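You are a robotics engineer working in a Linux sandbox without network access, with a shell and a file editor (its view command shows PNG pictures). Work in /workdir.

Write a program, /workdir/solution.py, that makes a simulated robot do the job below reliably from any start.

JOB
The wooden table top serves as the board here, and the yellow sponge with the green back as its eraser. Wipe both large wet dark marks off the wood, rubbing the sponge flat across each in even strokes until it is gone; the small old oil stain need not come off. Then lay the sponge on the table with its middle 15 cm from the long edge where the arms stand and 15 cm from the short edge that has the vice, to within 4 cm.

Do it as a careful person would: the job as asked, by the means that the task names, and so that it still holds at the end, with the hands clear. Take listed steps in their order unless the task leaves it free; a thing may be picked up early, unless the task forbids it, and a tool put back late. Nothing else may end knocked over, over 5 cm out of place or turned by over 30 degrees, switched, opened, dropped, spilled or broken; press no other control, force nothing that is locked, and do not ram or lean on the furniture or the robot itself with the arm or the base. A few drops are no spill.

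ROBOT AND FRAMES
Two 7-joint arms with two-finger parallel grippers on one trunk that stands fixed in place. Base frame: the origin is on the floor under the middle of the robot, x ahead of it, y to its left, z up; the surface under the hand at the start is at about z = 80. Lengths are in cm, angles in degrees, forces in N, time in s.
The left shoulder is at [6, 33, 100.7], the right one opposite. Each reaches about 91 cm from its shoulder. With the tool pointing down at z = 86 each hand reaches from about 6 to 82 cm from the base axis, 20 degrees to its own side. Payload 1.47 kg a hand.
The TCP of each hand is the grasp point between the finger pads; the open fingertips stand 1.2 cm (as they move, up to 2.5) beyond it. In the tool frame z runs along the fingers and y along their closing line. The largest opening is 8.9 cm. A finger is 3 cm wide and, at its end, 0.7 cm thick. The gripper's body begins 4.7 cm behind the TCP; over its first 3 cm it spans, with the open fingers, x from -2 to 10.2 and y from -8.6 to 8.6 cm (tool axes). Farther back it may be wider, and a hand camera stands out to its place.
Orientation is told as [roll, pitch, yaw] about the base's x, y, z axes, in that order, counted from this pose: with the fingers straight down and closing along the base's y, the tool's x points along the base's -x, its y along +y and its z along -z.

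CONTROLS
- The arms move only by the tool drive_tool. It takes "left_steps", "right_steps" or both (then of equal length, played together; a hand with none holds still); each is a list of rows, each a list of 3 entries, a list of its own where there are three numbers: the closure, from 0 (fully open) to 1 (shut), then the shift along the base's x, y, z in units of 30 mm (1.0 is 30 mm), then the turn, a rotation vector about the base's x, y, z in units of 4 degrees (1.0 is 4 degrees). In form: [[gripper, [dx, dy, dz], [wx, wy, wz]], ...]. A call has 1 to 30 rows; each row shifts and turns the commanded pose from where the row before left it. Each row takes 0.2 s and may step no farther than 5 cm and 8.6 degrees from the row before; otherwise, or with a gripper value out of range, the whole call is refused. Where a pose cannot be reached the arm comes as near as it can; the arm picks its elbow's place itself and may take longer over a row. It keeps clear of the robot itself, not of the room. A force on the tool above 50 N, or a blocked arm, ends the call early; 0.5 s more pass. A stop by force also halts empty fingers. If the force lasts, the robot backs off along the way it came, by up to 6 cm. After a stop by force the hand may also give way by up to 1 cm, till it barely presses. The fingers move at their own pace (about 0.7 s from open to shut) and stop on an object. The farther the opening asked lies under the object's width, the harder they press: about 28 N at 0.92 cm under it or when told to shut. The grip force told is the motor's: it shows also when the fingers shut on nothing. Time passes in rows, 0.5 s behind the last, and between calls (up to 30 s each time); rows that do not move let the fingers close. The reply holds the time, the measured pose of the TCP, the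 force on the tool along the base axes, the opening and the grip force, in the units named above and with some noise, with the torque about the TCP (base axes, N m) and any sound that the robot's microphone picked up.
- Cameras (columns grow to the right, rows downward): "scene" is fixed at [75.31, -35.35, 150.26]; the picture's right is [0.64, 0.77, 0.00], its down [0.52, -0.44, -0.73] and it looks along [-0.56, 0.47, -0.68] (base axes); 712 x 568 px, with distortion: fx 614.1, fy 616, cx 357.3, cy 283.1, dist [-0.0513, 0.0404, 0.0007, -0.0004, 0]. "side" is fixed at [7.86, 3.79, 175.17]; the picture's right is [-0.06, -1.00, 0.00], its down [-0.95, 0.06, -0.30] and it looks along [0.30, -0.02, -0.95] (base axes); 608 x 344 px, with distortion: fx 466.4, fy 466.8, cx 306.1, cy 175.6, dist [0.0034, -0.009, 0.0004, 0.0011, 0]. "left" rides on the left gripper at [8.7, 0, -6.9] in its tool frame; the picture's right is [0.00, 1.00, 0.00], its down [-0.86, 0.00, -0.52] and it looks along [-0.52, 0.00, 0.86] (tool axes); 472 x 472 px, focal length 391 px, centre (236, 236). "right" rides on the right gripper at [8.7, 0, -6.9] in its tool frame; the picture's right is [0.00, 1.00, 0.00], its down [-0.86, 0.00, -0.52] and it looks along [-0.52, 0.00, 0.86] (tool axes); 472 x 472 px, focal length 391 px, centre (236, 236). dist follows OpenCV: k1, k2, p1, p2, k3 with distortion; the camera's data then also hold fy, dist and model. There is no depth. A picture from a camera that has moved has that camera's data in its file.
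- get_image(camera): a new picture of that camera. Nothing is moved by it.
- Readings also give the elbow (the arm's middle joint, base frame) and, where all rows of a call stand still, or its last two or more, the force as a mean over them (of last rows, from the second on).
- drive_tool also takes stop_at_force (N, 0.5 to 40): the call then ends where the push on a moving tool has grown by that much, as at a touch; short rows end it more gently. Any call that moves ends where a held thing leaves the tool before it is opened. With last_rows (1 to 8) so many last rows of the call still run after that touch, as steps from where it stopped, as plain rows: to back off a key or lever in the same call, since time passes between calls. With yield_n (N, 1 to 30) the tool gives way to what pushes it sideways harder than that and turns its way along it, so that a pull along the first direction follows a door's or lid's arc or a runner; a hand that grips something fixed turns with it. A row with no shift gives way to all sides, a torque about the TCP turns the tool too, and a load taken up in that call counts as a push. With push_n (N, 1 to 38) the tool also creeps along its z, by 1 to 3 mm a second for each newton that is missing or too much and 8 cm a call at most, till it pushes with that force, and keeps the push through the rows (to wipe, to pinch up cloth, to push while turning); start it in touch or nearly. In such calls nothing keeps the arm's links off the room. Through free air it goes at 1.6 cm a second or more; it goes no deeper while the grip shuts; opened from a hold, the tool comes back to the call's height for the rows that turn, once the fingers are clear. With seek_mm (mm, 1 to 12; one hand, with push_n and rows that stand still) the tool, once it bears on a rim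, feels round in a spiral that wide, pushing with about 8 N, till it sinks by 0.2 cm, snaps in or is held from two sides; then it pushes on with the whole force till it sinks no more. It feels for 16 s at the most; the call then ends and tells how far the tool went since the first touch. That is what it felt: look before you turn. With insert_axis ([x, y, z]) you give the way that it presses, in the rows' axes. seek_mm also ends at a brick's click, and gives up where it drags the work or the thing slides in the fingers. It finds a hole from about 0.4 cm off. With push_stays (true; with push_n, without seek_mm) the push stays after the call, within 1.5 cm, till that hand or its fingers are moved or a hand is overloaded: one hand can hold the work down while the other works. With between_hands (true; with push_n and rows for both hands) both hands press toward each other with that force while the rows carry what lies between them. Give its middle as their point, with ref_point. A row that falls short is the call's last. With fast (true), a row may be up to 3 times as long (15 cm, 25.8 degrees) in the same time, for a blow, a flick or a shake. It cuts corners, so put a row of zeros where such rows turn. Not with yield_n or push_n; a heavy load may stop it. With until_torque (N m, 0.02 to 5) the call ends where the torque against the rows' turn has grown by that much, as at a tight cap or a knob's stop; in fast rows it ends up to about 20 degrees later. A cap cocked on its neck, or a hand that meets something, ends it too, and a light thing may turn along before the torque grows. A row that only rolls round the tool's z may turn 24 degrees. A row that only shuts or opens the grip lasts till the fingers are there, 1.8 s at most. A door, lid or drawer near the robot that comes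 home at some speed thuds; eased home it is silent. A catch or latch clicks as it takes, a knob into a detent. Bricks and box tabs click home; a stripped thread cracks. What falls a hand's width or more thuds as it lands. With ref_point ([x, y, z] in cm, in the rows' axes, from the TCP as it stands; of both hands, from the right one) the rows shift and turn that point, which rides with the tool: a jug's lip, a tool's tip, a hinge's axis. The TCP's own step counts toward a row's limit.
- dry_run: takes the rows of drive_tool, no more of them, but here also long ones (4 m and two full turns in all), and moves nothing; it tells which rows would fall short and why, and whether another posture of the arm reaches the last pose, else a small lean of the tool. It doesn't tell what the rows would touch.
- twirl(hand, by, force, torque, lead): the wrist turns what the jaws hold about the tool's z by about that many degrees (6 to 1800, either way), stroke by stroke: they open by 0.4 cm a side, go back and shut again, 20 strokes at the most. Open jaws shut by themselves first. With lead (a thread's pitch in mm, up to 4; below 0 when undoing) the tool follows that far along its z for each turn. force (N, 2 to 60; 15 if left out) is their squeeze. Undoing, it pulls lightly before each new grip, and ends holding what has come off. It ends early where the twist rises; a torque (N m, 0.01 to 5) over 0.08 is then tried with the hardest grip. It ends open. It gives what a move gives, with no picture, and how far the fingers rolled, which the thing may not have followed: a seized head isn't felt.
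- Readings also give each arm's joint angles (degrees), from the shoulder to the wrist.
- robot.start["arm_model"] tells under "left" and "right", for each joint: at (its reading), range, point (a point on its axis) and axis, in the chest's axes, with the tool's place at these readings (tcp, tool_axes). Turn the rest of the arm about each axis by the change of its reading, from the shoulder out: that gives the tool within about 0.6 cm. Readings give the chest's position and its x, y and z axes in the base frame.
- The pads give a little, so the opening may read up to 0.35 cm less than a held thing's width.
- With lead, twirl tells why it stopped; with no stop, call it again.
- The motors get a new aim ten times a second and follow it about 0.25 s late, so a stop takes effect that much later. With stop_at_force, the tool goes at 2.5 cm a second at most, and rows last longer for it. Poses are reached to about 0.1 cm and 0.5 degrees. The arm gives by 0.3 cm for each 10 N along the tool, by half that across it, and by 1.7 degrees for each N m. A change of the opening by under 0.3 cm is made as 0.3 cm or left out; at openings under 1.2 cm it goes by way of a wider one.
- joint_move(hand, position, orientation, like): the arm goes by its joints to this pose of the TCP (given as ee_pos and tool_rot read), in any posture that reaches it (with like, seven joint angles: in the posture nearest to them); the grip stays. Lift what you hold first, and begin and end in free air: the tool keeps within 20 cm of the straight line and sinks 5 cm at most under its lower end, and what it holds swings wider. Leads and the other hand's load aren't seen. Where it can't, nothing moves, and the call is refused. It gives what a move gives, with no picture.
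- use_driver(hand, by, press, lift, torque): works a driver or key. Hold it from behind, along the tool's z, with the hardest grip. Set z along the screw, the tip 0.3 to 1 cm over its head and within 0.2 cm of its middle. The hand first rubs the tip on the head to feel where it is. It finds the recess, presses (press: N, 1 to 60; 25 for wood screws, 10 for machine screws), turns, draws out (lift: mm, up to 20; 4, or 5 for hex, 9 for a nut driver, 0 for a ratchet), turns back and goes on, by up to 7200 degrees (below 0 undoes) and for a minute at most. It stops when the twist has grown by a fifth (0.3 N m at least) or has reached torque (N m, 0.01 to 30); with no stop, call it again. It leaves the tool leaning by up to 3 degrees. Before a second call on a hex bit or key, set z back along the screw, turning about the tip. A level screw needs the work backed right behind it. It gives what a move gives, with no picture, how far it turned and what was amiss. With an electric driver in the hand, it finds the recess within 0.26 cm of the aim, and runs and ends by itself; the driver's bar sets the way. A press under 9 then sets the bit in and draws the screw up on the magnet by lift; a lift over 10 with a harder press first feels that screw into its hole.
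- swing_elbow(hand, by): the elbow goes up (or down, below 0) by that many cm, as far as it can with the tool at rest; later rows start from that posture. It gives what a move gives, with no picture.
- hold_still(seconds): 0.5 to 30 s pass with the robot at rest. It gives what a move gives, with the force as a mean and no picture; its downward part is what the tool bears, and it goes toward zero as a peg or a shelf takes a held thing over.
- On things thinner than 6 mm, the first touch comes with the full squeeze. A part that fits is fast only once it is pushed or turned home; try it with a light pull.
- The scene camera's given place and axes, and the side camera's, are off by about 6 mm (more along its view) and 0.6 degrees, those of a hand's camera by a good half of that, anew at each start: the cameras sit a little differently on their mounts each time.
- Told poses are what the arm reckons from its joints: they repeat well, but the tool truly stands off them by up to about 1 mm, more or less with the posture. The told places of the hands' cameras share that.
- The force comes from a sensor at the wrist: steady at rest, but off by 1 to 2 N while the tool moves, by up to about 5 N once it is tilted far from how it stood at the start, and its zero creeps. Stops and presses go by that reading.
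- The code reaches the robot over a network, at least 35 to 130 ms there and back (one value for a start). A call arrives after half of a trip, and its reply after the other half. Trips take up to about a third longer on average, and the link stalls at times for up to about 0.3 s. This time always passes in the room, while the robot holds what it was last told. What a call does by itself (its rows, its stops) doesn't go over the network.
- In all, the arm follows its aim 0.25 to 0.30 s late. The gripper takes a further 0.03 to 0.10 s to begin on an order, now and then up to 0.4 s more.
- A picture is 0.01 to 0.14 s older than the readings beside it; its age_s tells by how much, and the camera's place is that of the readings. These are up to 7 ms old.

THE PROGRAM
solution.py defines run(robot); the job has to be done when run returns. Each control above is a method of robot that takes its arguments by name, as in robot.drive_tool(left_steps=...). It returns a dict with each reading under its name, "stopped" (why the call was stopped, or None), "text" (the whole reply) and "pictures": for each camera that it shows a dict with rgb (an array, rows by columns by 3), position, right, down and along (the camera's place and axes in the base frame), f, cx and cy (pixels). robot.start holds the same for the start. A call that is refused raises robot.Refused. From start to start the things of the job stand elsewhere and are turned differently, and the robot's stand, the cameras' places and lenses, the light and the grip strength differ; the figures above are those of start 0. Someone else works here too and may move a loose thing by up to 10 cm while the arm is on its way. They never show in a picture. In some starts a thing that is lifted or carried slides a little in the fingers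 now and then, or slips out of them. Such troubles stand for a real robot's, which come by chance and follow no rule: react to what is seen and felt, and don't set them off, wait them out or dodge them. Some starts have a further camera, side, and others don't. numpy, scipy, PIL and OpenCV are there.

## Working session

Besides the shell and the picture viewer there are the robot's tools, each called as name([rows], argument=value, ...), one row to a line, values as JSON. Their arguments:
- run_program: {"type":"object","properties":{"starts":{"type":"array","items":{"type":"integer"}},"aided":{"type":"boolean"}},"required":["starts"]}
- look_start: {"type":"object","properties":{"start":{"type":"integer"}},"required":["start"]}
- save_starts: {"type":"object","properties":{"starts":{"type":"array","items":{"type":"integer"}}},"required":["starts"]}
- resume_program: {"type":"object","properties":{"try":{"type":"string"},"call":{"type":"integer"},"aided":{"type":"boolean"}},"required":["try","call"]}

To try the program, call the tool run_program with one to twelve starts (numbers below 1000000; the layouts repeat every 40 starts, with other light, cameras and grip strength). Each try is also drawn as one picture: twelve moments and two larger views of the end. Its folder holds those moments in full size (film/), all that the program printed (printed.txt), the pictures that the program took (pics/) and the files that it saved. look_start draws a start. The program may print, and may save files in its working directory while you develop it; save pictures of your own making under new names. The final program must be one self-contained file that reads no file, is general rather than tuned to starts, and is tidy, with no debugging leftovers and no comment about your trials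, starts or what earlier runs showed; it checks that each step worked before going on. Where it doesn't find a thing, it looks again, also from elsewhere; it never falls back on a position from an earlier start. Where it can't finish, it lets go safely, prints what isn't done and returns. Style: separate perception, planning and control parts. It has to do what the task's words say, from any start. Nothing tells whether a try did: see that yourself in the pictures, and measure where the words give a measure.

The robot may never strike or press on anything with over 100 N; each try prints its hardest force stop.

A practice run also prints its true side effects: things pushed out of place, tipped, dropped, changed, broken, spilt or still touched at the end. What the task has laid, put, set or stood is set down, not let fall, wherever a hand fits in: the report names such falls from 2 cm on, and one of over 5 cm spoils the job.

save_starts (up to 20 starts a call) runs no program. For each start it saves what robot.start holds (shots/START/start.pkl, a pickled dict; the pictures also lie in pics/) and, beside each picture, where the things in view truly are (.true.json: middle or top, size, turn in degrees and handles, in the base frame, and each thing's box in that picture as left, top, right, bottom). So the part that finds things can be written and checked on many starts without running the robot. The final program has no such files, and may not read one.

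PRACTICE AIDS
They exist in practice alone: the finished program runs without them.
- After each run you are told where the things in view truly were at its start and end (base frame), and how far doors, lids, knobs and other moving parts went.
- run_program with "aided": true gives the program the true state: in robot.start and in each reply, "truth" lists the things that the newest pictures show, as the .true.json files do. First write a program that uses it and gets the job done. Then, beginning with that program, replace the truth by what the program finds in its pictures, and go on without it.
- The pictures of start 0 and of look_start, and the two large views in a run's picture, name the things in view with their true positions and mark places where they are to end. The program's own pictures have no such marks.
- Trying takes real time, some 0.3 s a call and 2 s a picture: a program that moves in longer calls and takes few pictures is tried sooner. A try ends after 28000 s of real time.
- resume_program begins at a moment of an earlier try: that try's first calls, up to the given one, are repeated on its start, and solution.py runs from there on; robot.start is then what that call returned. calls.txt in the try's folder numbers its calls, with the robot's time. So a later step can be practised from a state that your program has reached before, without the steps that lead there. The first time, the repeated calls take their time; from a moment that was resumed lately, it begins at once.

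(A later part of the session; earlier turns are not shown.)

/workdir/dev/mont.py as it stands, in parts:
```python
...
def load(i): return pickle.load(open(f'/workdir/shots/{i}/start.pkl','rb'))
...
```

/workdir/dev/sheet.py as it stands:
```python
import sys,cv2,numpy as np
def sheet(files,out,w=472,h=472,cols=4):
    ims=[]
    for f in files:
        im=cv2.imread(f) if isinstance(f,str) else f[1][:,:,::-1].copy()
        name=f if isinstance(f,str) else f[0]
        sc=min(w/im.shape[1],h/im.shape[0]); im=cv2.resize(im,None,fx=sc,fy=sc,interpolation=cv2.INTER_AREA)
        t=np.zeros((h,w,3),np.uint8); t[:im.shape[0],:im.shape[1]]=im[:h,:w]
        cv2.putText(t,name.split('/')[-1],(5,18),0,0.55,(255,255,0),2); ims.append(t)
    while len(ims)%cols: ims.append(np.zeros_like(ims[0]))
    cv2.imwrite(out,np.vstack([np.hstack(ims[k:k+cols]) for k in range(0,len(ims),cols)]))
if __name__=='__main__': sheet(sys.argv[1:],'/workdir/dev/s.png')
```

run_program(starts=[40,41,42,43,44,45,46,47,48,49,51,57])

```text
start 40: the program ran to its end; ended at 26 s after 12 calls; force stops 0; side effects: sponge was laid on the spill, not wiped over it; picture: runs/004_start40/film.png
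truly, at the start (base frame, cm): sponge middle [43.9, 23.8, 81.6]; wooden table top top [67.5, -35.0, 80.0], turned -90.0 degrees; blue padlock shackle middle [63.2, 2.9, 80.9], slid to 0.01 (shut 0.0, open 0.9); blue padlock middle [66.2, 4.2, 80.9], turned -65.0 degrees; blue padlock key middle [68.1, 5.0, 80.9], turned -65.0 degrees; twenty-two millimetre spanner middle [53.8, -23.9, 80.4], turned -88.0 degrees; vice jaw middle [62.0, 42.0, 87.0], slid to -0.0 (shut 0.0, open 8.0); vice screw bar middle [62.0, 49.5, 84.6], turned to -0.0 degrees (shut 0.0, open 200.0); big padlock key middle [81.0, -3.1, 80.1], turned 20.0 degrees; small padlock shackle middle [69.6, -33.2, 84.4], slid to 0.01 (shut 0.0, open 0.8); small padlock middle [69.6, -33.2, 81.6], turned 145.0 degrees; small padlock key middle [83.9, -8.2, 80.1], turned -20.0 degrees; seventeen millimetre spanner middle [77.1, -24.3, 80.3], turned -109.0 degrees
truly, at the end (base frame, cm): sponge middle [43.9, 23.8, 81.6]; wooden table top top [67.5, -35.0, 80.0], turned -90.0 degrees; vice jaw middle [62.0, 42.0, 87.0], slid to -0.0 (shut 0.0, open 8.0); twenty-four millimetre spanner middle [54.6, -51.5, 80.5], turned 91.0 degrees; vice screw bar middle [62.0, 49.5, 84.6], turned to -0.0 degrees (shut 0.0, open 200.0); large lock nut middle [57.0, -70.5, 81.3], turned -90.0 degrees
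truly, parts that move: blue padlock shackle slides from 0 (shut) to 9 (open) mm: 0.1 at the start, 0.1 to 0.1 on the way, 0.1 at the end; vice jaw slides from 0 (shut) to 80 (open) mm: -0 at the start, -0 to -0 on the way, -0 at the end; vice screw bar turns from 0 (shut) to 200 (open) degrees: -0 at the start, -0 to -0 on the way, -0 at the end; small padlock shackle slides from 0 (shut) to 8 (open) mm: 0.1 at the start, 0.1 to 0.1 on the way, 0.1 at the end; hasp turns from 0 (shut) to 175 (open) degrees: 0 at the start, 0 to 0 on the way, 0 at the end; green padlock shackle slides from 0 (shut) to 8 (open) mm: 0.1 at the start, 0.1 to 0.1 on the way, 0.1 at the end
left 6.6 [ 26.  58. 108.] err 0.2 0.1 0.1 [-27.7, -32.6, -17.3, 126.5, -9.4, 85.1, 9.8] 
right 11.4 [ 45.1 -20.3 113. ] err 0.1 -0.0 0.1 [13.2, -12.3, 4.0, 103.4, 0.9, 88.2, -0.8] 
right 12.8 [ 56.  -17.7 109.9] err 0.2 -0.1 0.4 [12.7, -11.4, 4.0, 117.0, 0.7, 47.8, -0.3] 
right 16.8 [ 26. -58. 108.] err 0.2 0.0 0.2 [-19.3, -34.4, -23.0, 126.8, -12.7, 85.5, 13.7] 
left 20.8 [ 56.5  17.8 109.9] err 0.1 -0.3 0.1 [4.1, -11.3, 11.5, 117.5, 3.7, 46.0, -3.0] 
left 23.1 [ 41.5   5.4 111.6] err 0.1 0.4 0.3 [14.0, -15.1, 20.3, 110.2, 6.0, 73.1, -4.6] 
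left 25.9 [ 36.8  30.5 113.1] err 0.1 -0.1 0.4 [0.7, -30.7, 2.5, 118.1, 1.6, 92.9, -1.7]

start 41: the program ran to its end; ended at 25 s after 12 calls; force stops 0; side effects: sponge was laid on the spill, not wiped over it; picture: runs/004_start41/film.png
truly, at the start (base frame, cm): sponge middle [66.6, -16.7, 81.6]; wooden table top top [67.5, -45.0, 80.0], turned -90.0 degrees; vice jaw middle [62.0, 32.0, 87.0], slid to -0.0 (shut 0.0, open 8.0); twenty-two millimetre spanner middle [53.8, -33.9, 80.4], turned -88.0 degrees; vice screw bar middle [62.0, 39.5, 84.6], turned to -0.0 degrees (shut 0.0, open 200.0); blue padlock shackle middle [63.2, -7.1, 80.9], slid to 0.01 (shut 0.0, open 0.9); blue padlock middle [66.2, -5.8, 80.9], turned -65.0 degrees; blue padlock key middle [68.1, -5.0, 80.9], turned -65.0 degrees; small padlock shackle middle [69.6, -43.2, 84.4], slid to 0.01 (shut 0.0, open 0.8); small padlock middle [69.6, -43.2, 81.6], turned 145.0 degrees
truly, at the end (base frame, cm): sponge middle [66.6, -16.7, 81.6]; wooden table top top [67.5, -45.0, 80.0], turned -90.0 degrees; vice jaw middle [62.0, 32.0, 87.0], slid to -0.0 (shut 0.0, open 8.0); vice screw bar middle [62.0, 39.5, 84.6], turned to -0.0 degrees (shut 0.0, open 200.0); twenty-four millimetre spanner middle [54.6, -61.5, 80.5], turned 91.0 degrees
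truly, parts that move: vice jaw slides from 0 (shut) to 80 (open) mm: -0 at the start, -0 to -0 on the way, -0 at the end; vice screw bar turns from 0 (shut) to 200 (open) degrees: -0 at the start, -0 to -0 on the way, -0 at the end; blue padlock shackle slides from 0 (shut) to 9 (open) mm: 0.1 at the start, 0.1 to 0.1 on the way, 0.1 at the end; small padlock shackle slides from 0 (shut) to 8 (open) mm: 0.1 at the start, 0.1 to 0.1 on the way, 0.1 at the end; hasp turns from 0 (shut) to 175 (open) degrees: 0 at the start, 0 to 0 on the way, 0 at the end; green padlock shackle slides from 0 (shut) to 8 (open) mm: 0.1 at the start, 0.1 to 0.1 on the way, 0.1 at the end
left 6.5 [ 26.  58. 108.] err 0.2 0.2 0.2 [-31.3, -31.7, -14.7, 126.2, -7.5, 84.6, 8.2] 
right 11.3 [ 45.1 -20.3 113. ] err 0.1 0.2 0.2 [48.2, -13.9, -25.7, 103.3, -6.1, 88.7, 5.2] 
right 12.9 [ 56.  -17.7 109.9] err 0.1 -0.1 0.2 [49.1, -13.2, -29.1, 116.9, -9.7, 48.2, 7.1] 
right 16.3 [ 26. -58. 108.] err 0.1 -0.1 0.5 [9.3, -45.8, -39.2, 125.4, -27.3, 92.4, 29.6] 
left 20.5 [ 56.5  17.8 109.9] err 0.1 0.1 0.2 [0.3, -11.3, 15.1, 117.4, 4.4, 46.0, -3.0] 
left 22.2 [ 41.5   5.4 111.6] err 0.1 -0.3 0.3 [10.5, -15.7, 23.2, 110.2, 7.1, 73.5, -6.0] 
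left 24.4 [ 36.8  30.5 113.1] err 0.1 0.2 0.2 [-4.1, -31.2, 5.7, 118.4, 3.1, 92.7, -3.4]

start 42: the program ran to its end; ended at 25 s after 12 calls; force stops 0; side effects: sponge was laid on the spill, not wiped over it; picture: runs/004_start42/film.png
truly, at the start (base frame, cm): sponge middle [54.1, 16.6, 81.6]; vice jaw middle [57.0, 42.0, 87.0], slid to -0.0 (shut 0.0, open 8.0); vice screw bar middle [57.0, 49.5, 84.6], turned to -0.0 degrees (shut 0.0, open 200.0); blue padlock shackle middle [58.2, 2.9, 80.9], slid to 0.01 (shut 0.0, open 0.9); twenty-two millimetre spanner middle [48.8, -23.9, 80.4], turned -88.0 degrees; blue padlock middle [61.2, 4.2, 80.9], turned -65.0 degrees; blue padlock key middle [63.1, 5.0, 80.9], turned -65.0 degrees
truly, at the end (base frame, cm): sponge middle [54.1, 16.6, 81.6]; vice jaw middle [57.0, 42.0, 87.0], slid to -0.0 (shut 0.0, open 8.0); twenty-four millimetre spanner middle [49.6, -51.5, 80.5], turned 91.0 degrees; large lock nut middle [52.0, -70.5, 81.3], turned -90.0 degrees
truly, parts that move: vice jaw slides from 0 (shut) to 80 (open) mm: -0 at the start, -0 to -0 on the way, -0 at the end; vice screw bar turns from 0 (shut) to 200 (open) degrees: -0 at the start, -0 to -0 on the way, -0 at the end; blue padlock shackle slides from 0 (shut) to 9 (open) mm: 0.1 at the start, 0.1 to 0.1 on the way, 0.1 at the end; small padlock shackle slides from 0 (shut) to 8 (open) mm: 0.1 at the start, 0.1 to 0.1 on the way, 0.1 at the end
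left 6.4 [ 26.  58. 108.] err 0.2 0.1 0.2 [-23.3, -33.6, -20.3, 126.7, -10.9, 85.5, 11.8] 
right 11.3 [ 45.1 -20.3 113. ] err 0.2 -0.3 0.1 [12.4, -12.4, 4.6, 103.6, 1.0, 88.2, -0.6] 
right 12.9 [ 56.  -17.7 109.9] err 0.1 0.4 0.2 [12.1, -11.4, 4.4, 117.1, 1.6, 47.6, -1.7] 
right 16.4 [ 26. -58. 108.] err 0.1 -0.3 0.1 [-21.2, -33.8, -21.6, 126.3, -11.9, 85.8, 13.2] 
left 20.5 [ 56.5  17.8 109.9] err 0.0 0.1 0.3 [8.2, -11.3, 7.9, 117.6, 2.1, 45.8, -1.3] 
left 23.0 [ 41.5   5.4 111.6] err 0.0 -0.1 0.1 [18.1, -14.7, 16.9, 110.0, 5.0, 73.3, -4.1] 
left 25.1 [ 36.8  30.5 113.1] err 0.1 -0.1 0.4 [4.2, -31.1, 0.1, 118.6, 0.4, 92.4, -0.5]

start 43: the program ran to its end; ended at 24 s after 12 calls; force stops 0; side effects: sponge was laid on the spill, not wiped over it; picture: runs/004_start43/film.png
truly, at the start (base frame, cm): sponge middle [47.7, -6.4, 81.6]; twenty-two millimetre spanner middle [53.8, -28.9, 80.4], turned -88.0 degrees; blue padlock shackle middle [63.2, -2.1, 80.9], slid to 0.01 (shut 0.0, open 0.9); vice jaw middle [62.0, 37.0, 87.0], slid to -0.0 (shut 0.0, open 8.0); blue padlock middle [66.2, -0.8, 80.9], turned -65.0 degrees; blue padlock key middle [68.1, 0.0, 80.9], turned -65.0 degrees; vice screw bar middle [62.0, 44.5, 84.6], turned to -0.0 degrees (shut 0.0, open 200.0); seventeen millimetre spanner middle [77.1, -29.3, 80.3], turned -109.0 degrees; big padlock key middle [81.0, -8.1, 80.1], turned 20.0 degrees
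truly, at the end (base frame, cm): sponge middle [47.7, -6.4, 81.6]; twenty-four millimetre spanner middle [54.6, -56.5, 80.5], turned 91.0 degrees
truly, parts that move: blue padlock shackle slides from 0 (shut) to 9 (open) mm: 0.1 at the start, 0.1 to 0.1 on the way, 0.1 at the end; vice jaw slides from 0 (shut) to 80 (open) mm: -0 at the start, -0 to -0 on the way, -0 at the end; vice screw bar turns from 0 (shut) to 200 (open) degrees: -0 at the start, -0 to -0 on the way, -0 at the end
left 6.4 [ 26.  58. 108.] err 0.1 0.3 0.3 [-34.7, -31.5, -12.4, 126.3, -6.2, 84.5, 6.8] 
right 11.2 [ 45.1 -20.3 113. ] err 0.1 -0.2 0.2 [54.7, -15.2, -30.6, 103.6, -7.7, 88.7, 7.4] 
right 12.6 [ 56.  -17.7 109.9] err 0.1 0.2 0.5 [52.1, -13.3, -32.0, 116.6, -10.4, 48.8, 7.2] 
right 15.8 [ 26. -58. 108.] err 0.1 -0.2 0.0 [12.1, -47.0, -40.5, 125.0, -28.4, 93.8, 31.3] 
left 19.8 [ 56.5  17.8 109.9] err 0.2 -0.3 0.4 [-4.4, -11.7, 19.3, 117.1, 5.6, 46.5, -4.4] 
left 22.2 [ 41.5   5.4 111.6] err 0.2 0.3 0.1 [6.1, -15.5, 27.1, 109.5, 8.2, 74.0, -6.2] 
left 24.4 [ 36.8  30.5 113.1] err 0.1 -0.2 0.1 [-7.8, -31.5, 8.3, 118.6, 4.3, 92.5, -5.4]

start 44: the program ran to its end; ended at 25 s after 12 calls; force stops 0; side effects: sponge was laid on the spill, not wiped over it; picture: runs/004_start44/film.png
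truly, at the start (base frame, cm): sponge middle [65.8, 7.3, 81.6]; vice jaw middle [62.0, 32.0, 87.0], slid to -0.0 (shut 0.0, open 8.0); twenty-two millimetre spanner middle [53.8, -33.9, 80.4], turned -88.0 degrees; blue padlock shackle middle [63.2, -7.1, 80.9], slid to 0.01 (shut 0.0, open 0.9); vice screw bar middle [62.0, 39.5, 84.6], turned to -0.0 degrees (shut 0.0, open 200.0); blue padlock middle [66.2, -5.8, 80.9], turned -65.0 degrees; blue padlock key middle [68.1, -5.0, 80.9], turned -65.0 degrees; small padlock middle [69.6, -43.2, 81.6], turned 145.0 degrees
truly, at the end (base frame, cm): sponge middle [65.8, 7.3, 81.6]; vice jaw middle [62.0, 32.0, 87.0], slid to -0.0 (shut 0.0, open 8.0); vice screw bar middle [62.0, 39.5, 84.6], turned to -0.0 degrees (shut 0.0, open 200.0); twenty-four millimetre spanner middle [54.6, -61.5, 80.5], turned 91.0 degrees
truly, parts that move: vice jaw slides from 0 (shut) to 80 (open) mm: -0 at the start, -0 to -0 on the way, -0 at the end; blue padlock shackle slides from 0 (shut) to 9 (open) mm: 0.1 at the start, 0.1 to 0.1 on the way, 0.1 at the end; vice screw bar turns from 0 (shut) to 200 (open) degrees: -0 at the start, -0 to -0 on the way, -0 at the end; hasp turns from 0 (shut) to 175 (open) degrees: 0 at the start, 0 to 0 on the way, 0 at the end; green padlock shackle slides from 0 (shut) to 8 (open) mm: 0.1 at the start, 0.1 to 0.1 on the way, 0.1 at the end
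left 6.5 [ 26.  58. 108.] err 0.2 0.1 0.0 [-31.8, -31.8, -14.2, 126.4, -7.4, 84.7, 8.2] 
right 11.3 [ 45.1 -20.3 113. ] err 0.1 -0.2 0.2 [55.4, -15.0, -31.1, 103.2, -7.9, 89.1, 7.5] 
right 12.9 [ 56.  -17.7 109.9] err 0.1 0.4 0.3 [52.6, -13.8, -32.3, 117.1, -11.0, 48.1, 7.3] 
right 16.3 [ 26. -58. 108.] err 0.2 -0.1 0.4 [11.1, -46.7, -40.4, 125.2, -27.7, 93.1, 30.5] 
left 20.4 [ 56.5  17.8 109.9] err 0.1 -0.1 0.1 [-0.1, -11.6, 15.3, 117.5, 5.0, 46.0, -3.7] 
left 23.0 [ 41.5   5.4 111.6] err 0.1 0.2 0.2 [10.0, -14.9, 23.8, 109.4, 7.0, 74.0, -5.4] 
left 25.2 [ 36.8  30.5 113.1] err 0.1 -0.2 0.3 [-4.5, -31.5, 6.0, 118.7, 3.2, 92.4, -4.0]

start 45: the program ran to its end; ended at 26 s after 12 calls; force stops 0; side effects: sponge was laid on the spill, not wiped over it; picture: runs/004_start45/film.png
truly, at the start (base frame, cm): sponge middle [70.5, 17.6, 81.6]; wooden table top top [72.5, -40.0, 80.0], turned -90.0 degrees; vice jaw middle [67.0, 37.0, 87.0], slid to -0.0 (shut 0.0, open 8.0); vice screw bar middle [67.0, 44.5, 84.6], turned to -0.0 degrees (shut 0.0, open 200.0); twenty-two millimetre spanner middle [58.8, -28.9, 80.4], turned -88.0 degrees; blue padlock shackle middle [68.2, -2.1, 80.9], slid to 0.01 (shut 0.0, open 0.9); blue padlock middle [71.2, -0.8, 80.9], turned -65.0 degrees; blue padlock key middle [73.1, 0.0, 80.9], turned -65.0 degrees
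truly, at the end (base frame, cm): sponge middle [70.5, 17.6, 81.6]; wooden table top top [72.5, -40.0, 80.0], turned -90.0 degrees; vice jaw middle [67.0, 37.0, 87.0], slid to -0.0 (shut 0.0, open 8.0); vice screw bar middle [67.0, 44.5, 84.6], turned to -0.0 degrees (shut 0.0, open 200.0)
truly, parts that move: vice jaw slides from 0 (shut) to 80 (open) mm: -0 at the start, -0 to -0 on the way, -0 at the end; vice screw bar turns from 0 (shut) to 200 (open) degrees: -0 at the start, -0 to -0 on the way, -0 at the end; blue padlock shackle slides from 0 (shut) to 9 (open) mm: 0.1 at the start, 0.1 to 0.1 on the way, 0.1 at the end; small padlock shackle slides from 0 (shut) to 8 (open) mm: 0.1 at the start, 0.1 to 0.1 on the way, 0.1 at the end; hasp turns from 0 (shut) to 175 (open) degrees: 0 at the start, 0 to 0 on the way, 0 at the end; green padlock shackle slides from 0 (shut) to 8 (open) mm: 0.1 at the start, 0.1 to 0.1 on the way, 0.1 at the end
left 6.4 [ 26.  58. 108.] err 0.1 0.2 0.3 [-21.9, -33.5, -21.5, 126.4, -11.4, 85.3, 12.4] 
right 11.2 [ 45.1 -20.3 113. ] err 0.1 -0.0 0.1 [19.5, -12.5, -1.3, 103.4, -0.3, 88.5, 0.3] 
right 13.1 [ 56.  -17.7 109.9] err 0.1 0.1 0.1 [18.7, -11.3, -1.5, 117.2, -0.3, 47.6, 0.3] 
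right 16.4 [ 26. -58. 108.] err 0.1 0.0 0.2 [-13.2, -35.9, -27.0, 126.2, -15.5, 86.6, 16.6] 
left 20.4 [ 56.5  17.8 109.9] err 0.1 0.1 0.4 [9.6, -11.1, 6.6, 117.4, 1.4, 46.0, -1.0] 
left 22.2 [ 41.5   5.4 111.6] err 0.1 -0.1 0.4 [19.5, -14.9, 15.9, 110.5, 4.5, 73.0, -3.6] 
left 25.4 [ 36.8  30.5 113.1] err 0.1 -0.0 0.3 [6.8, -30.5, -1.7, 118.0, -0.5, 92.6, 0.8]

start 46: the program ran to its end; ended at 26 s after 12 calls; force stops 0; side effects: sponge was laid on the spill, not wiped over it; picture: runs/004_start46/film.png
truly, at the start (base frame, cm): sponge middle [60.9, 8.6, 81.6]; wooden table top top [62.5, -45.0, 80.0], turned -90.0 degrees; blue padlock shackle middle [58.2, -7.1, 80.9], slid to 0.01 (shut 0.0, open 0.9); vice jaw middle [57.0, 32.0, 87.0], slid to -0.0 (shut 0.0, open 8.0); twenty-two millimetre spanner middle [48.8, -33.9, 80.4], turned -88.0 degrees; blue padlock middle [61.2, -5.8, 80.9], turned -65.0 degrees; blue padlock key middle [63.1, -5.0, 80.9], turned -65.0 degrees
truly, at the end (base frame, cm): sponge middle [60.9, 8.6, 81.6]; wooden table top top [62.5, -45.0, 80.0], turned -90.0 degrees; vice jaw middle [57.0, 32.0, 87.0], slid to -0.0 (shut 0.0, open 8.0); twenty-four millimetre spanner middle [49.6, -61.5, 80.5], turned 91.0 degrees; twenty-two millimetre spanner middle [48.8, -33.9, 80.4], turned -88.0 degrees; large lock nut middle [52.0, -80.5, 81.3], turned -90.0 degrees
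truly, parts that move: blue padlock shackle slides from 0 (shut) to 9 (open) mm: 0.1 at the start, 0.1 to 0.1 on the way, 0.1 at the end; vice jaw slides from 0 (shut) to 80 (open) mm: -0 at the start, -0 to -0 on the way, -0 at the end; small padlock shackle slides from 0 (shut) to 8 (open) mm: 0.1 at the start, 0.1 to 0.1 on the way, 0.1 at the end; hasp turns from 0 (shut) to 175 (open) degrees: 0 at the start, 0 to 0 on the way, 0 at the end; green padlock shackle slides from 0 (shut) to 8 (open) mm: 0.1 at the start, 0.1 to 0.1 on the way, 0.1 at the end; wooden box lid turns from 0 (shut) to 105 (open) degrees: -0 at the start, -0 to -0 on the way, -0 at the end
left 6.4 [ 26.  58. 108.] err 0.2 0.2 0.2 [-20.7, -34.4, -22.0, 126.8, -12.2, 85.5, 13.3] 
right 11.4 [ 45.1 -20.3 113. ] err 0.2 -0.0 0.0 [30.3, -12.9, -10.5, 103.9, -2.3, 88.1, 2.3] 
right 13.0 [ 56.  -17.7 109.9] err 0.1 0.1 0.1 [28.8, -11.6, -11.0, 117.2, -3.2, 47.7, 2.1] 
right 16.3 [ 26. -58. 108.] err 0.1 -0.1 0.3 [-3.3, -39.4, -33.1, 125.8, -20.0, 88.7, 21.7] 
left 20.2 [ 56.5  17.8 109.9] err 0.1 -0.2 0.2 [12.3, -11.0, 3.9, 117.3, 1.4, 46.3, -1.3] 
left 22.6 [ 41.5   5.4 111.6] err 0.2 0.3 0.3 [21.9, -14.3, 13.8, 110.2, 3.7, 73.0, -2.8] 
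left 25.5 [ 36.8  30.5 113.1] err 0.0 -0.3 0.0 [7.6, -30.9, -2.1, 118.2, -1.0, 92.6, 0.9]

start 47: the program ran to its end; ended at 26 s after 12 calls; force stops 0; side effects: sponge was laid on the spill, not wiped over it; picture: runs/004_start47/film.png
truly, at the start (base frame, cm): sponge middle [66.9, -15.7, 81.6]; wooden table top top [67.5, -45.0, 80.0], turned -90.0 degrees; twenty-two millimetre spanner middle [53.8, -33.9, 80.4], turned -88.0 degrees; vice jaw middle [62.0, 32.0, 87.0], slid to -0.0 (shut 0.0, open 8.0); vice screw bar middle [62.0, 39.5, 84.6], turned to -0.0 degrees (shut 0.0, open 200.0); blue padlock shackle middle [63.2, -7.1, 80.9], slid to 0.01 (shut 0.0, open 0.9); blue padlock middle [66.2, -5.8, 80.9], turned -65.0 degrees; blue padlock key middle [68.1, -5.0, 80.9], turned -65.0 degrees; small padlock shackle middle [69.6, -43.2, 84.4], slid to 0.01 (shut 0.0, open 0.8); small padlock middle [69.6, -43.2, 81.6], turned 145.0 degrees
truly, at the end (base frame, cm): sponge middle [66.9, -15.7, 81.6]; wooden table top top [67.5, -45.0, 80.0], turned -90.0 degrees; vice jaw middle [62.0, 32.0, 87.0], slid to -0.0 (shut 0.0, open 8.0); vice screw bar middle [62.0, 39.5, 84.6], turned to -0.0 degrees (shut 0.0, open 200.0); twenty-four millimetre spanner middle [54.6, -61.5, 80.5], turned 91.0 degrees
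truly, parts that move: vice jaw slides from 0 (shut) to 80 (open) mm: -0 at the start, -0 to -0 on the way, -0 at the end; vice screw bar turns from 0 (shut) to 200 (open) degrees: -0 at the start, -0 to -0 on the way, -0 at the end; blue padlock shackle slides from 0 (shut) to 9 (open) mm: 0.1 at the start, 0.1 to 0.1 on the way, 0.1 at the end; small padlock shackle slides from 0 (shut) to 8 (open) mm: 0.1 at the start, 0.1 to 0.1 on the way, 0.1 at the end; hasp turns from 0 (shut) to 175 (open) degrees: 0 at the start, 0 to 0 on the way, 0 at the end; green padlock shackle slides from 0 (shut) to 8 (open) mm: 0.1 at the start, 0.1 to 0.1 on the way, 0.1 at the end
left 6.4 [ 26.  58. 108.] err 0.1 0.1 0.2 [-30.8, -31.7, -15.1, 126.4, -7.7, 84.7, 8.5] 
right 11.3 [ 45.1 -20.3 113. ] err 0.1 -0.1 0.2 [45.2, -13.8, -23.2, 103.4, -5.4, 88.5, 4.9] 
right 12.8 [ 56.  -17.7 109.9] err 0.1 -0.1 0.3 [46.0, -12.5, -26.5, 116.8, -8.5, 48.3, 6.1] 
right 16.2 [ 26. -58. 108.] err 0.2 0.1 0.3 [7.4, -44.7, -38.3, 125.3, -25.9, 92.0, 28.2] 
left 20.2 [ 56.5  17.8 109.9] err 0.1 -0.1 0.2 [0.9, -11.6, 14.4, 117.5, 4.4, 45.9, -3.3] 
left 22.8 [ 41.5   5.4 111.6] err 0.1 0.1 0.0 [11.1, -15.1, 22.8, 109.8, 6.8, 73.7, -5.4] 
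left 25.7 [ 36.8  30.5 113.1] err 0.2 -0.0 0.1 [-3.4, -30.9, 5.5, 118.3, 2.9, 92.5, -3.1]

start 48: the program ran to its end; ended at 25 s after 12 calls; force stops 0; side effects: sponge was laid on the spill, not wiped over it; picture: runs/004_start48/film.png
truly, at the start (base frame, cm): sponge middle [71.4, 9.9, 81.6]; vice jaw middle [67.0, 32.0, 87.0], slid to -0.0 (shut 0.0, open 8.0); blue padlock shackle middle [68.2, -7.1, 80.9], slid to 0.01 (shut 0.0, open 0.9); twenty-two millimetre spanner middle [58.8, -33.9, 80.4], turned -88.0 degrees; vice screw bar middle [67.0, 39.5, 84.6], turned to -0.0 degrees (shut 0.0, open 200.0); blue padlock middle [71.2, -5.8, 80.9], turned -65.0 degrees; blue padlock key middle [73.1, -5.0, 80.9], turned -65.0 degrees
truly, at the end (base frame, cm): sponge middle [71.4, 9.9, 81.6]; vice jaw middle [67.0, 32.0, 87.0], slid to -0.0 (shut 0.0, open 8.0); vice screw bar middle [67.0, 39.5, 84.6], turned to -0.0 degrees (shut 0.0, open 200.0); twenty-four millimetre spanner middle [59.6, -61.5, 80.5], turned 91.0 degrees
truly, parts that move: vice jaw slides from 0 (shut) to 80 (open) mm: -0 at the start, -0 to -0 on the way, -0 at the end; blue padlock shackle slides from 0 (shut) to 9 (open) mm: 0.1 at the start, 0.1 to 0.1 on the way, 0.1 at the end; vice screw bar turns from 0 (shut) to 200 (open) degrees: -0 at the start, -0 to -0 on the way, -0 at the end
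left 6.5 [ 26.  58. 108.] err 0.2 0.2 0.1 [-32.7, -31.8, -13.8, 126.6, -7.4, 84.6, 7.7] 
right 11.3 [ 45.1 -20.3 113. ] err 0.1 -0.0 0.2 [53.0, -14.8, -29.3, 103.5, -7.4, 88.8, 6.7] 
right 12.9 [ 56.  -17.7 109.9] err 0.1 -0.1 0.2 [53.6, -13.5, -33.2, 116.7, -11.2, 48.4, 8.1] 
right 17.3 [ 26. -58. 108.] err 0.1 -0.1 0.2 [11.8, -46.8, -40.4, 125.0, -28.3, 93.4, 31.0] 
left 20.7 [ 56.5  17.8 109.9] err 0.2 -0.1 0.2 [-0.7, -11.3, 16.1, 117.5, 5.1, 45.7, -3.6] 
left 22.4 [ 41.5   5.4 111.6] err 0.1 -0.1 0.2 [9.4, -15.6, 24.1, 110.0, 7.2, 73.8, -6.0] 
left 24.8 [ 36.8  30.5 113.1] err 0.1 0.2 0.2 [-5.2, -31.3, 6.4, 118.3, 3.5, 92.8, -4.0]

start 49: the program ran to its end; ended at 25 s after 12 calls; force stops 0; side effects: sponge was laid on the spill, not wiped over it; picture: runs/004_start49/film.png
truly, at the start (base frame, cm): sponge middle [74.4, 20.0, 81.6]; vice jaw middle [67.0, 42.0, 87.0], slid to -0.0 (shut 0.0, open 8.0); twenty-two millimetre spanner middle [58.8, -23.9, 80.4], turned -88.0 degrees; vice screw bar middle [67.0, 49.5, 84.6], turned to -0.0 degrees (shut 0.0, open 200.0); blue padlock shackle middle [68.2, 2.9, 80.9], slid to 0.01 (shut 0.0, open 0.9); blue padlock middle [71.2, 4.2, 80.9], turned -65.0 degrees; blue padlock key middle [73.1, 5.0, 80.9], turned -65.0 degrees; small padlock shackle middle [74.6, -33.2, 84.4], slid to 0.01 (shut 0.0, open 0.8); small padlock middle [74.6, -33.2, 81.6], turned 145.0 degrees
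truly, at the end (base frame, cm): sponge middle [74.4, 20.0, 81.6]; vice jaw middle [67.0, 42.0, 87.0], slid to -0.0 (shut 0.0, open 8.0); twenty-four millimetre spanner middle [59.6, -51.5, 80.5], turned 91.0 degrees
truly, parts that move: vice jaw slides from 0 (shut) to 80 (open) mm: -0 at the start, -0 to -0 on the way, -0 at the end; vice screw bar turns from 0 (shut) to 200 (open) degrees: -0 at the start, -0 to -0 on the way, -0 at the end; blue padlock shackle slides from 0 (shut) to 9 (open) mm: 0.1 at the start, 0.1 to 0.1 on the way, 0.1 at the end; small padlock shackle slides from 0 (shut) to 8 (open) mm: 0.1 at the start, 0.1 to 0.1 on the way, 0.1 at the end; hasp turns from 0 (shut) to 175 (open) degrees: 0 at the start, 0 to 0 on the way, 0 at the end; green padlock shackle slides from 0 (shut) to 8 (open) mm: 0.1 at the start, 0.1 to 0.1 on the way, 0.1 at the end
left 6.4 [ 26.  58. 108.] err 0.3 0.4 0.1 [-21.9, -33.7, -21.5, 126.6, -11.7, 85.4, 12.6] 
right 11.2 [ 45.1 -20.3 113. ] err 0.0 -0.0 0.3 [15.7, -12.7, 1.9, 103.7, 0.5, 88.0, -0.4] 
right 12.7 [ 56.  -17.7 109.9] err 0.1 -0.1 0.5 [15.0, -11.1, 1.8, 116.6, 0.3, 48.3, -0.1] 
right 16.0 [ 26. -58. 108.] err 0.0 0.0 0.4 [-17.3, -35.0, -24.4, 126.5, -13.5, 85.8, 14.5] 
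left 20.0 [ 56.5  17.8 109.9] err 0.1 -0.5 0.2 [9.9, -11.2, 6.1, 117.7, 2.1, 45.7, -2.1] 
left 21.6 [ 41.5   5.4 111.6] err 0.1 0.2 0.3 [19.6, -14.6, 15.8, 110.2, 4.3, 73.4, -3.3] 
left 24.5 [ 36.8  30.5 113.1] err 0.3 -0.0 0.1 [7.4, -30.7, -1.7, 118.0, -0.9, 92.6, 1.4]

start 51: the program ran to its end; ended at 24 s after 12 calls; force stops 0; side effects: sponge was laid on the spill, not wiped over it; picture: runs/004_start51/film.png
truly, at the start (base frame, cm): sponge middle [58.1, 5.1, 81.6]; blue padlock shackle middle [58.2, -7.1, 80.9], slid to 0.01 (shut 0.0, open 0.9); vice jaw middle [57.0, 32.0, 87.0], slid to -0.0 (shut 0.0, open 8.0); blue padlock middle [61.2, -5.8, 80.9], turned -65.0 degrees; twenty-two millimetre spanner middle [48.8, -33.9, 80.4], turned -88.0 degrees; blue padlock key middle [63.1, -5.0, 80.9], turned -65.0 degrees; vice screw bar middle [57.0, 39.5, 84.6], turned to -0.0 degrees (shut 0.0, open 200.0); big padlock key middle [76.0, -13.1, 80.1], turned 20.0 degrees; seventeen millimetre spanner middle [72.1, -34.3, 80.3], turned -109.0 degrees; small padlock key middle [78.9, -18.2, 80.1], turned -20.0 degrees
truly, at the end (base frame, cm): sponge middle [58.1, 5.1, 81.6]; vice jaw middle [57.0, 32.0, 87.0], slid to -0.0 (shut 0.0, open 8.0); vice screw bar middle [57.0, 39.5, 84.6], turned to -0.0 degrees (shut 0.0, open 200.0); twenty-four millimetre spanner middle [49.6, -61.5, 80.5], turned 91.0 degrees; twenty-two millimetre spanner middle [48.8, -33.9, 80.4], turned -88.0 degrees
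truly, parts that move: blue padlock shackle slides from 0 (shut) to 9 (open) mm: 0.1 at the start, 0.1 to 0.1 on the way, 0.1 at the end; vice jaw slides from 0 (shut) to 80 (open) mm: -0 at the start, -0 to -0 on the way, -0 at the end; vice screw bar turns from 0 (shut) to 200 (open) degrees: -0 at the start, -0 to -0 on the way, -0 at the end; hasp turns from 0 (shut) to 175 (open) degrees: 0 at the start, 0 to 0 on the way, 0 at the end; green padlock shackle slides from 0 (shut) to 8 (open) mm: 0.1 at the start, 0.1 to 0.1 on the way, 0.1 at the end; wooden box lid turns from 0 (shut) to 105 (open) degrees: -0 at the start, -0 to -0 on the way, -0 at the end
left 6.5 [ 26.  58. 108.] err 0.2 0.3 0.2 [-34.1, -31.8, -12.8, 126.5, -6.5, 84.6, 7.1] 
right 11.3 [ 45.1 -20.3 113. ] err 0.1 -0.1 0.2 [54.6, -15.0, -30.6, 103.3, -7.8, 88.9, 7.1] 
right 12.9 [ 56.  -17.7 109.9] err 0.1 0.2 0.3 [51.9, -13.5, -31.7, 117.1, -10.5, 48.2, 7.3] 
right 17.1 [ 26. -58. 108.] err 0.1 -0.1 0.4 [11.9, -46.9, -40.1, 125.0, -28.4, 93.5, 31.3] 
left 20.3 [ 56.5  17.8 109.9] err 0.1 0.0 0.1 [-2.3, -11.5, 17.6, 117.3, 5.2, 46.2, -3.5] 
left 22.0 [ 41.5   5.4 111.6] err 0.1 -0.3 0.3 [8.0, -15.9, 25.3, 110.2, 7.7, 73.6, -6.6] 
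left 24.3 [ 36.8  30.5 113.1] err 0.1 0.5 0.4 [-6.9, -31.2, 7.5, 118.3, 4.1, 92.8, -4.4]

start 57: the program ran to its end; ended at 25 s after 12 calls; force stops 0; side effects: sponge was laid on the spill, not wiped over it; picture: runs/004_start57/film.png
truly, at the start (base frame, cm): sponge middle [57.2, -2.2, 81.6]; twenty-two millimetre spanner middle [53.8, -28.9, 80.4], turned -88.0 degrees; blue padlock shackle middle [63.2, -2.1, 80.9], slid to 0.01 (shut 0.0, open 0.9); vice jaw middle [62.0, 37.0, 87.0], slid to -0.0 (shut 0.0, open 8.0); blue padlock middle [66.2, -0.8, 80.9], turned -65.0 degrees; small padlock middle [69.6, -38.2, 81.6], turned 145.0 degrees; blue padlock key middle [68.1, 0.0, 80.9], turned -65.0 degrees
truly, at the end (base frame, cm): sponge middle [57.2, -2.2, 81.6]; vice jaw middle [62.0, 37.0, 87.0], slid to -0.0 (shut 0.0, open 8.0); twenty-four millimetre spanner middle [54.6, -56.5, 80.5], turned 91.0 degrees; vice screw bar middle [62.0, 44.5, 84.6], turned to -0.0 degrees (shut 0.0, open 200.0)
truly, parts that move: blue padlock shackle slides from 0 (shut) to 9 (open) mm: 0.1 at the start, 0.1 to 0.1 on the way, 0.1 at the end; vice jaw slides from 0 (shut) to 80 (open) mm: -0 at the start, -0 to -0 on the way, -0 at the end; vice screw bar turns from 0 (shut) to 200 (open) degrees: -0 at the start, -0 to -0 on the way, -0 at the end
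left 6.4 [ 26.  58. 108.] err 0.2 -0.0 0.2 [-20.6, -34.1, -22.0, 126.4, -12.4, 85.9, 13.1] 
right 11.2 [ 45.1 -20.3 113. ] err 0.0 -0.3 0.0 [49.3, -14.1, -26.4, 103.4, -6.2, 88.6, 6.0] 
right 12.8 [ 56.  -17.7 109.9] err 0.0 0.5 0.1 [50.1, -13.3, -30.1, 117.1, -10.2, 48.0, 6.8] 
right 16.9 [ 26. -58. 108.] err 0.1 -0.2 0.1 [10.2, -45.4, -39.8, 124.8, -27.1, 92.9, 29.9] 
left 20.9 [ 56.5  17.8 109.9] err 0.1 0.3 0.2 [12.3, -11.1, 4.0, 117.8, 1.2, 45.6, -0.5] 
left 23.4 [ 41.5   5.4 111.6] err 0.1 -0.0 0.3 [22.0, -13.9, 13.6, 109.4, 3.8, 73.9, -3.2] 
left 25.4 [ 36.8  30.5 113.1] err 0.1 0.1 0.2 [7.5, -31.1, -2.2, 118.5, -0.9, 92.6, 1.2]
```

```bash
cd /workdir/dev; cat > io_.py <<'E'
import glob,json,cv2,numpy as np
def pics(run,cam='*',skip0=True):
    out=[]
    for f in sorted(glob.glob(f'/workdir/runs/{run}/pics/*_{cam}.png')):
        if skip0 and '/000_' in f: continue
        p=json.load(open(f[:-4]+'.json')); p={k:(np.array(v,float) if isinstance(v,list) else v) for k,v in p.items()}
        p['rgb']=cv2.imread(f)[:,:,::-1].copy(); p['name']=f.split('/')[-1][:-4]; out.append(p)
    return out
E
python3 - <<'E'
from io_ import pics
from sheet import sheet
sheet([(p['name'],p['rgb']) for r in ('004_start46','004_start49') for p in pics(r)],'s.png',w=340,h=340,cols=5)
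E
```

```text
(no output)
```

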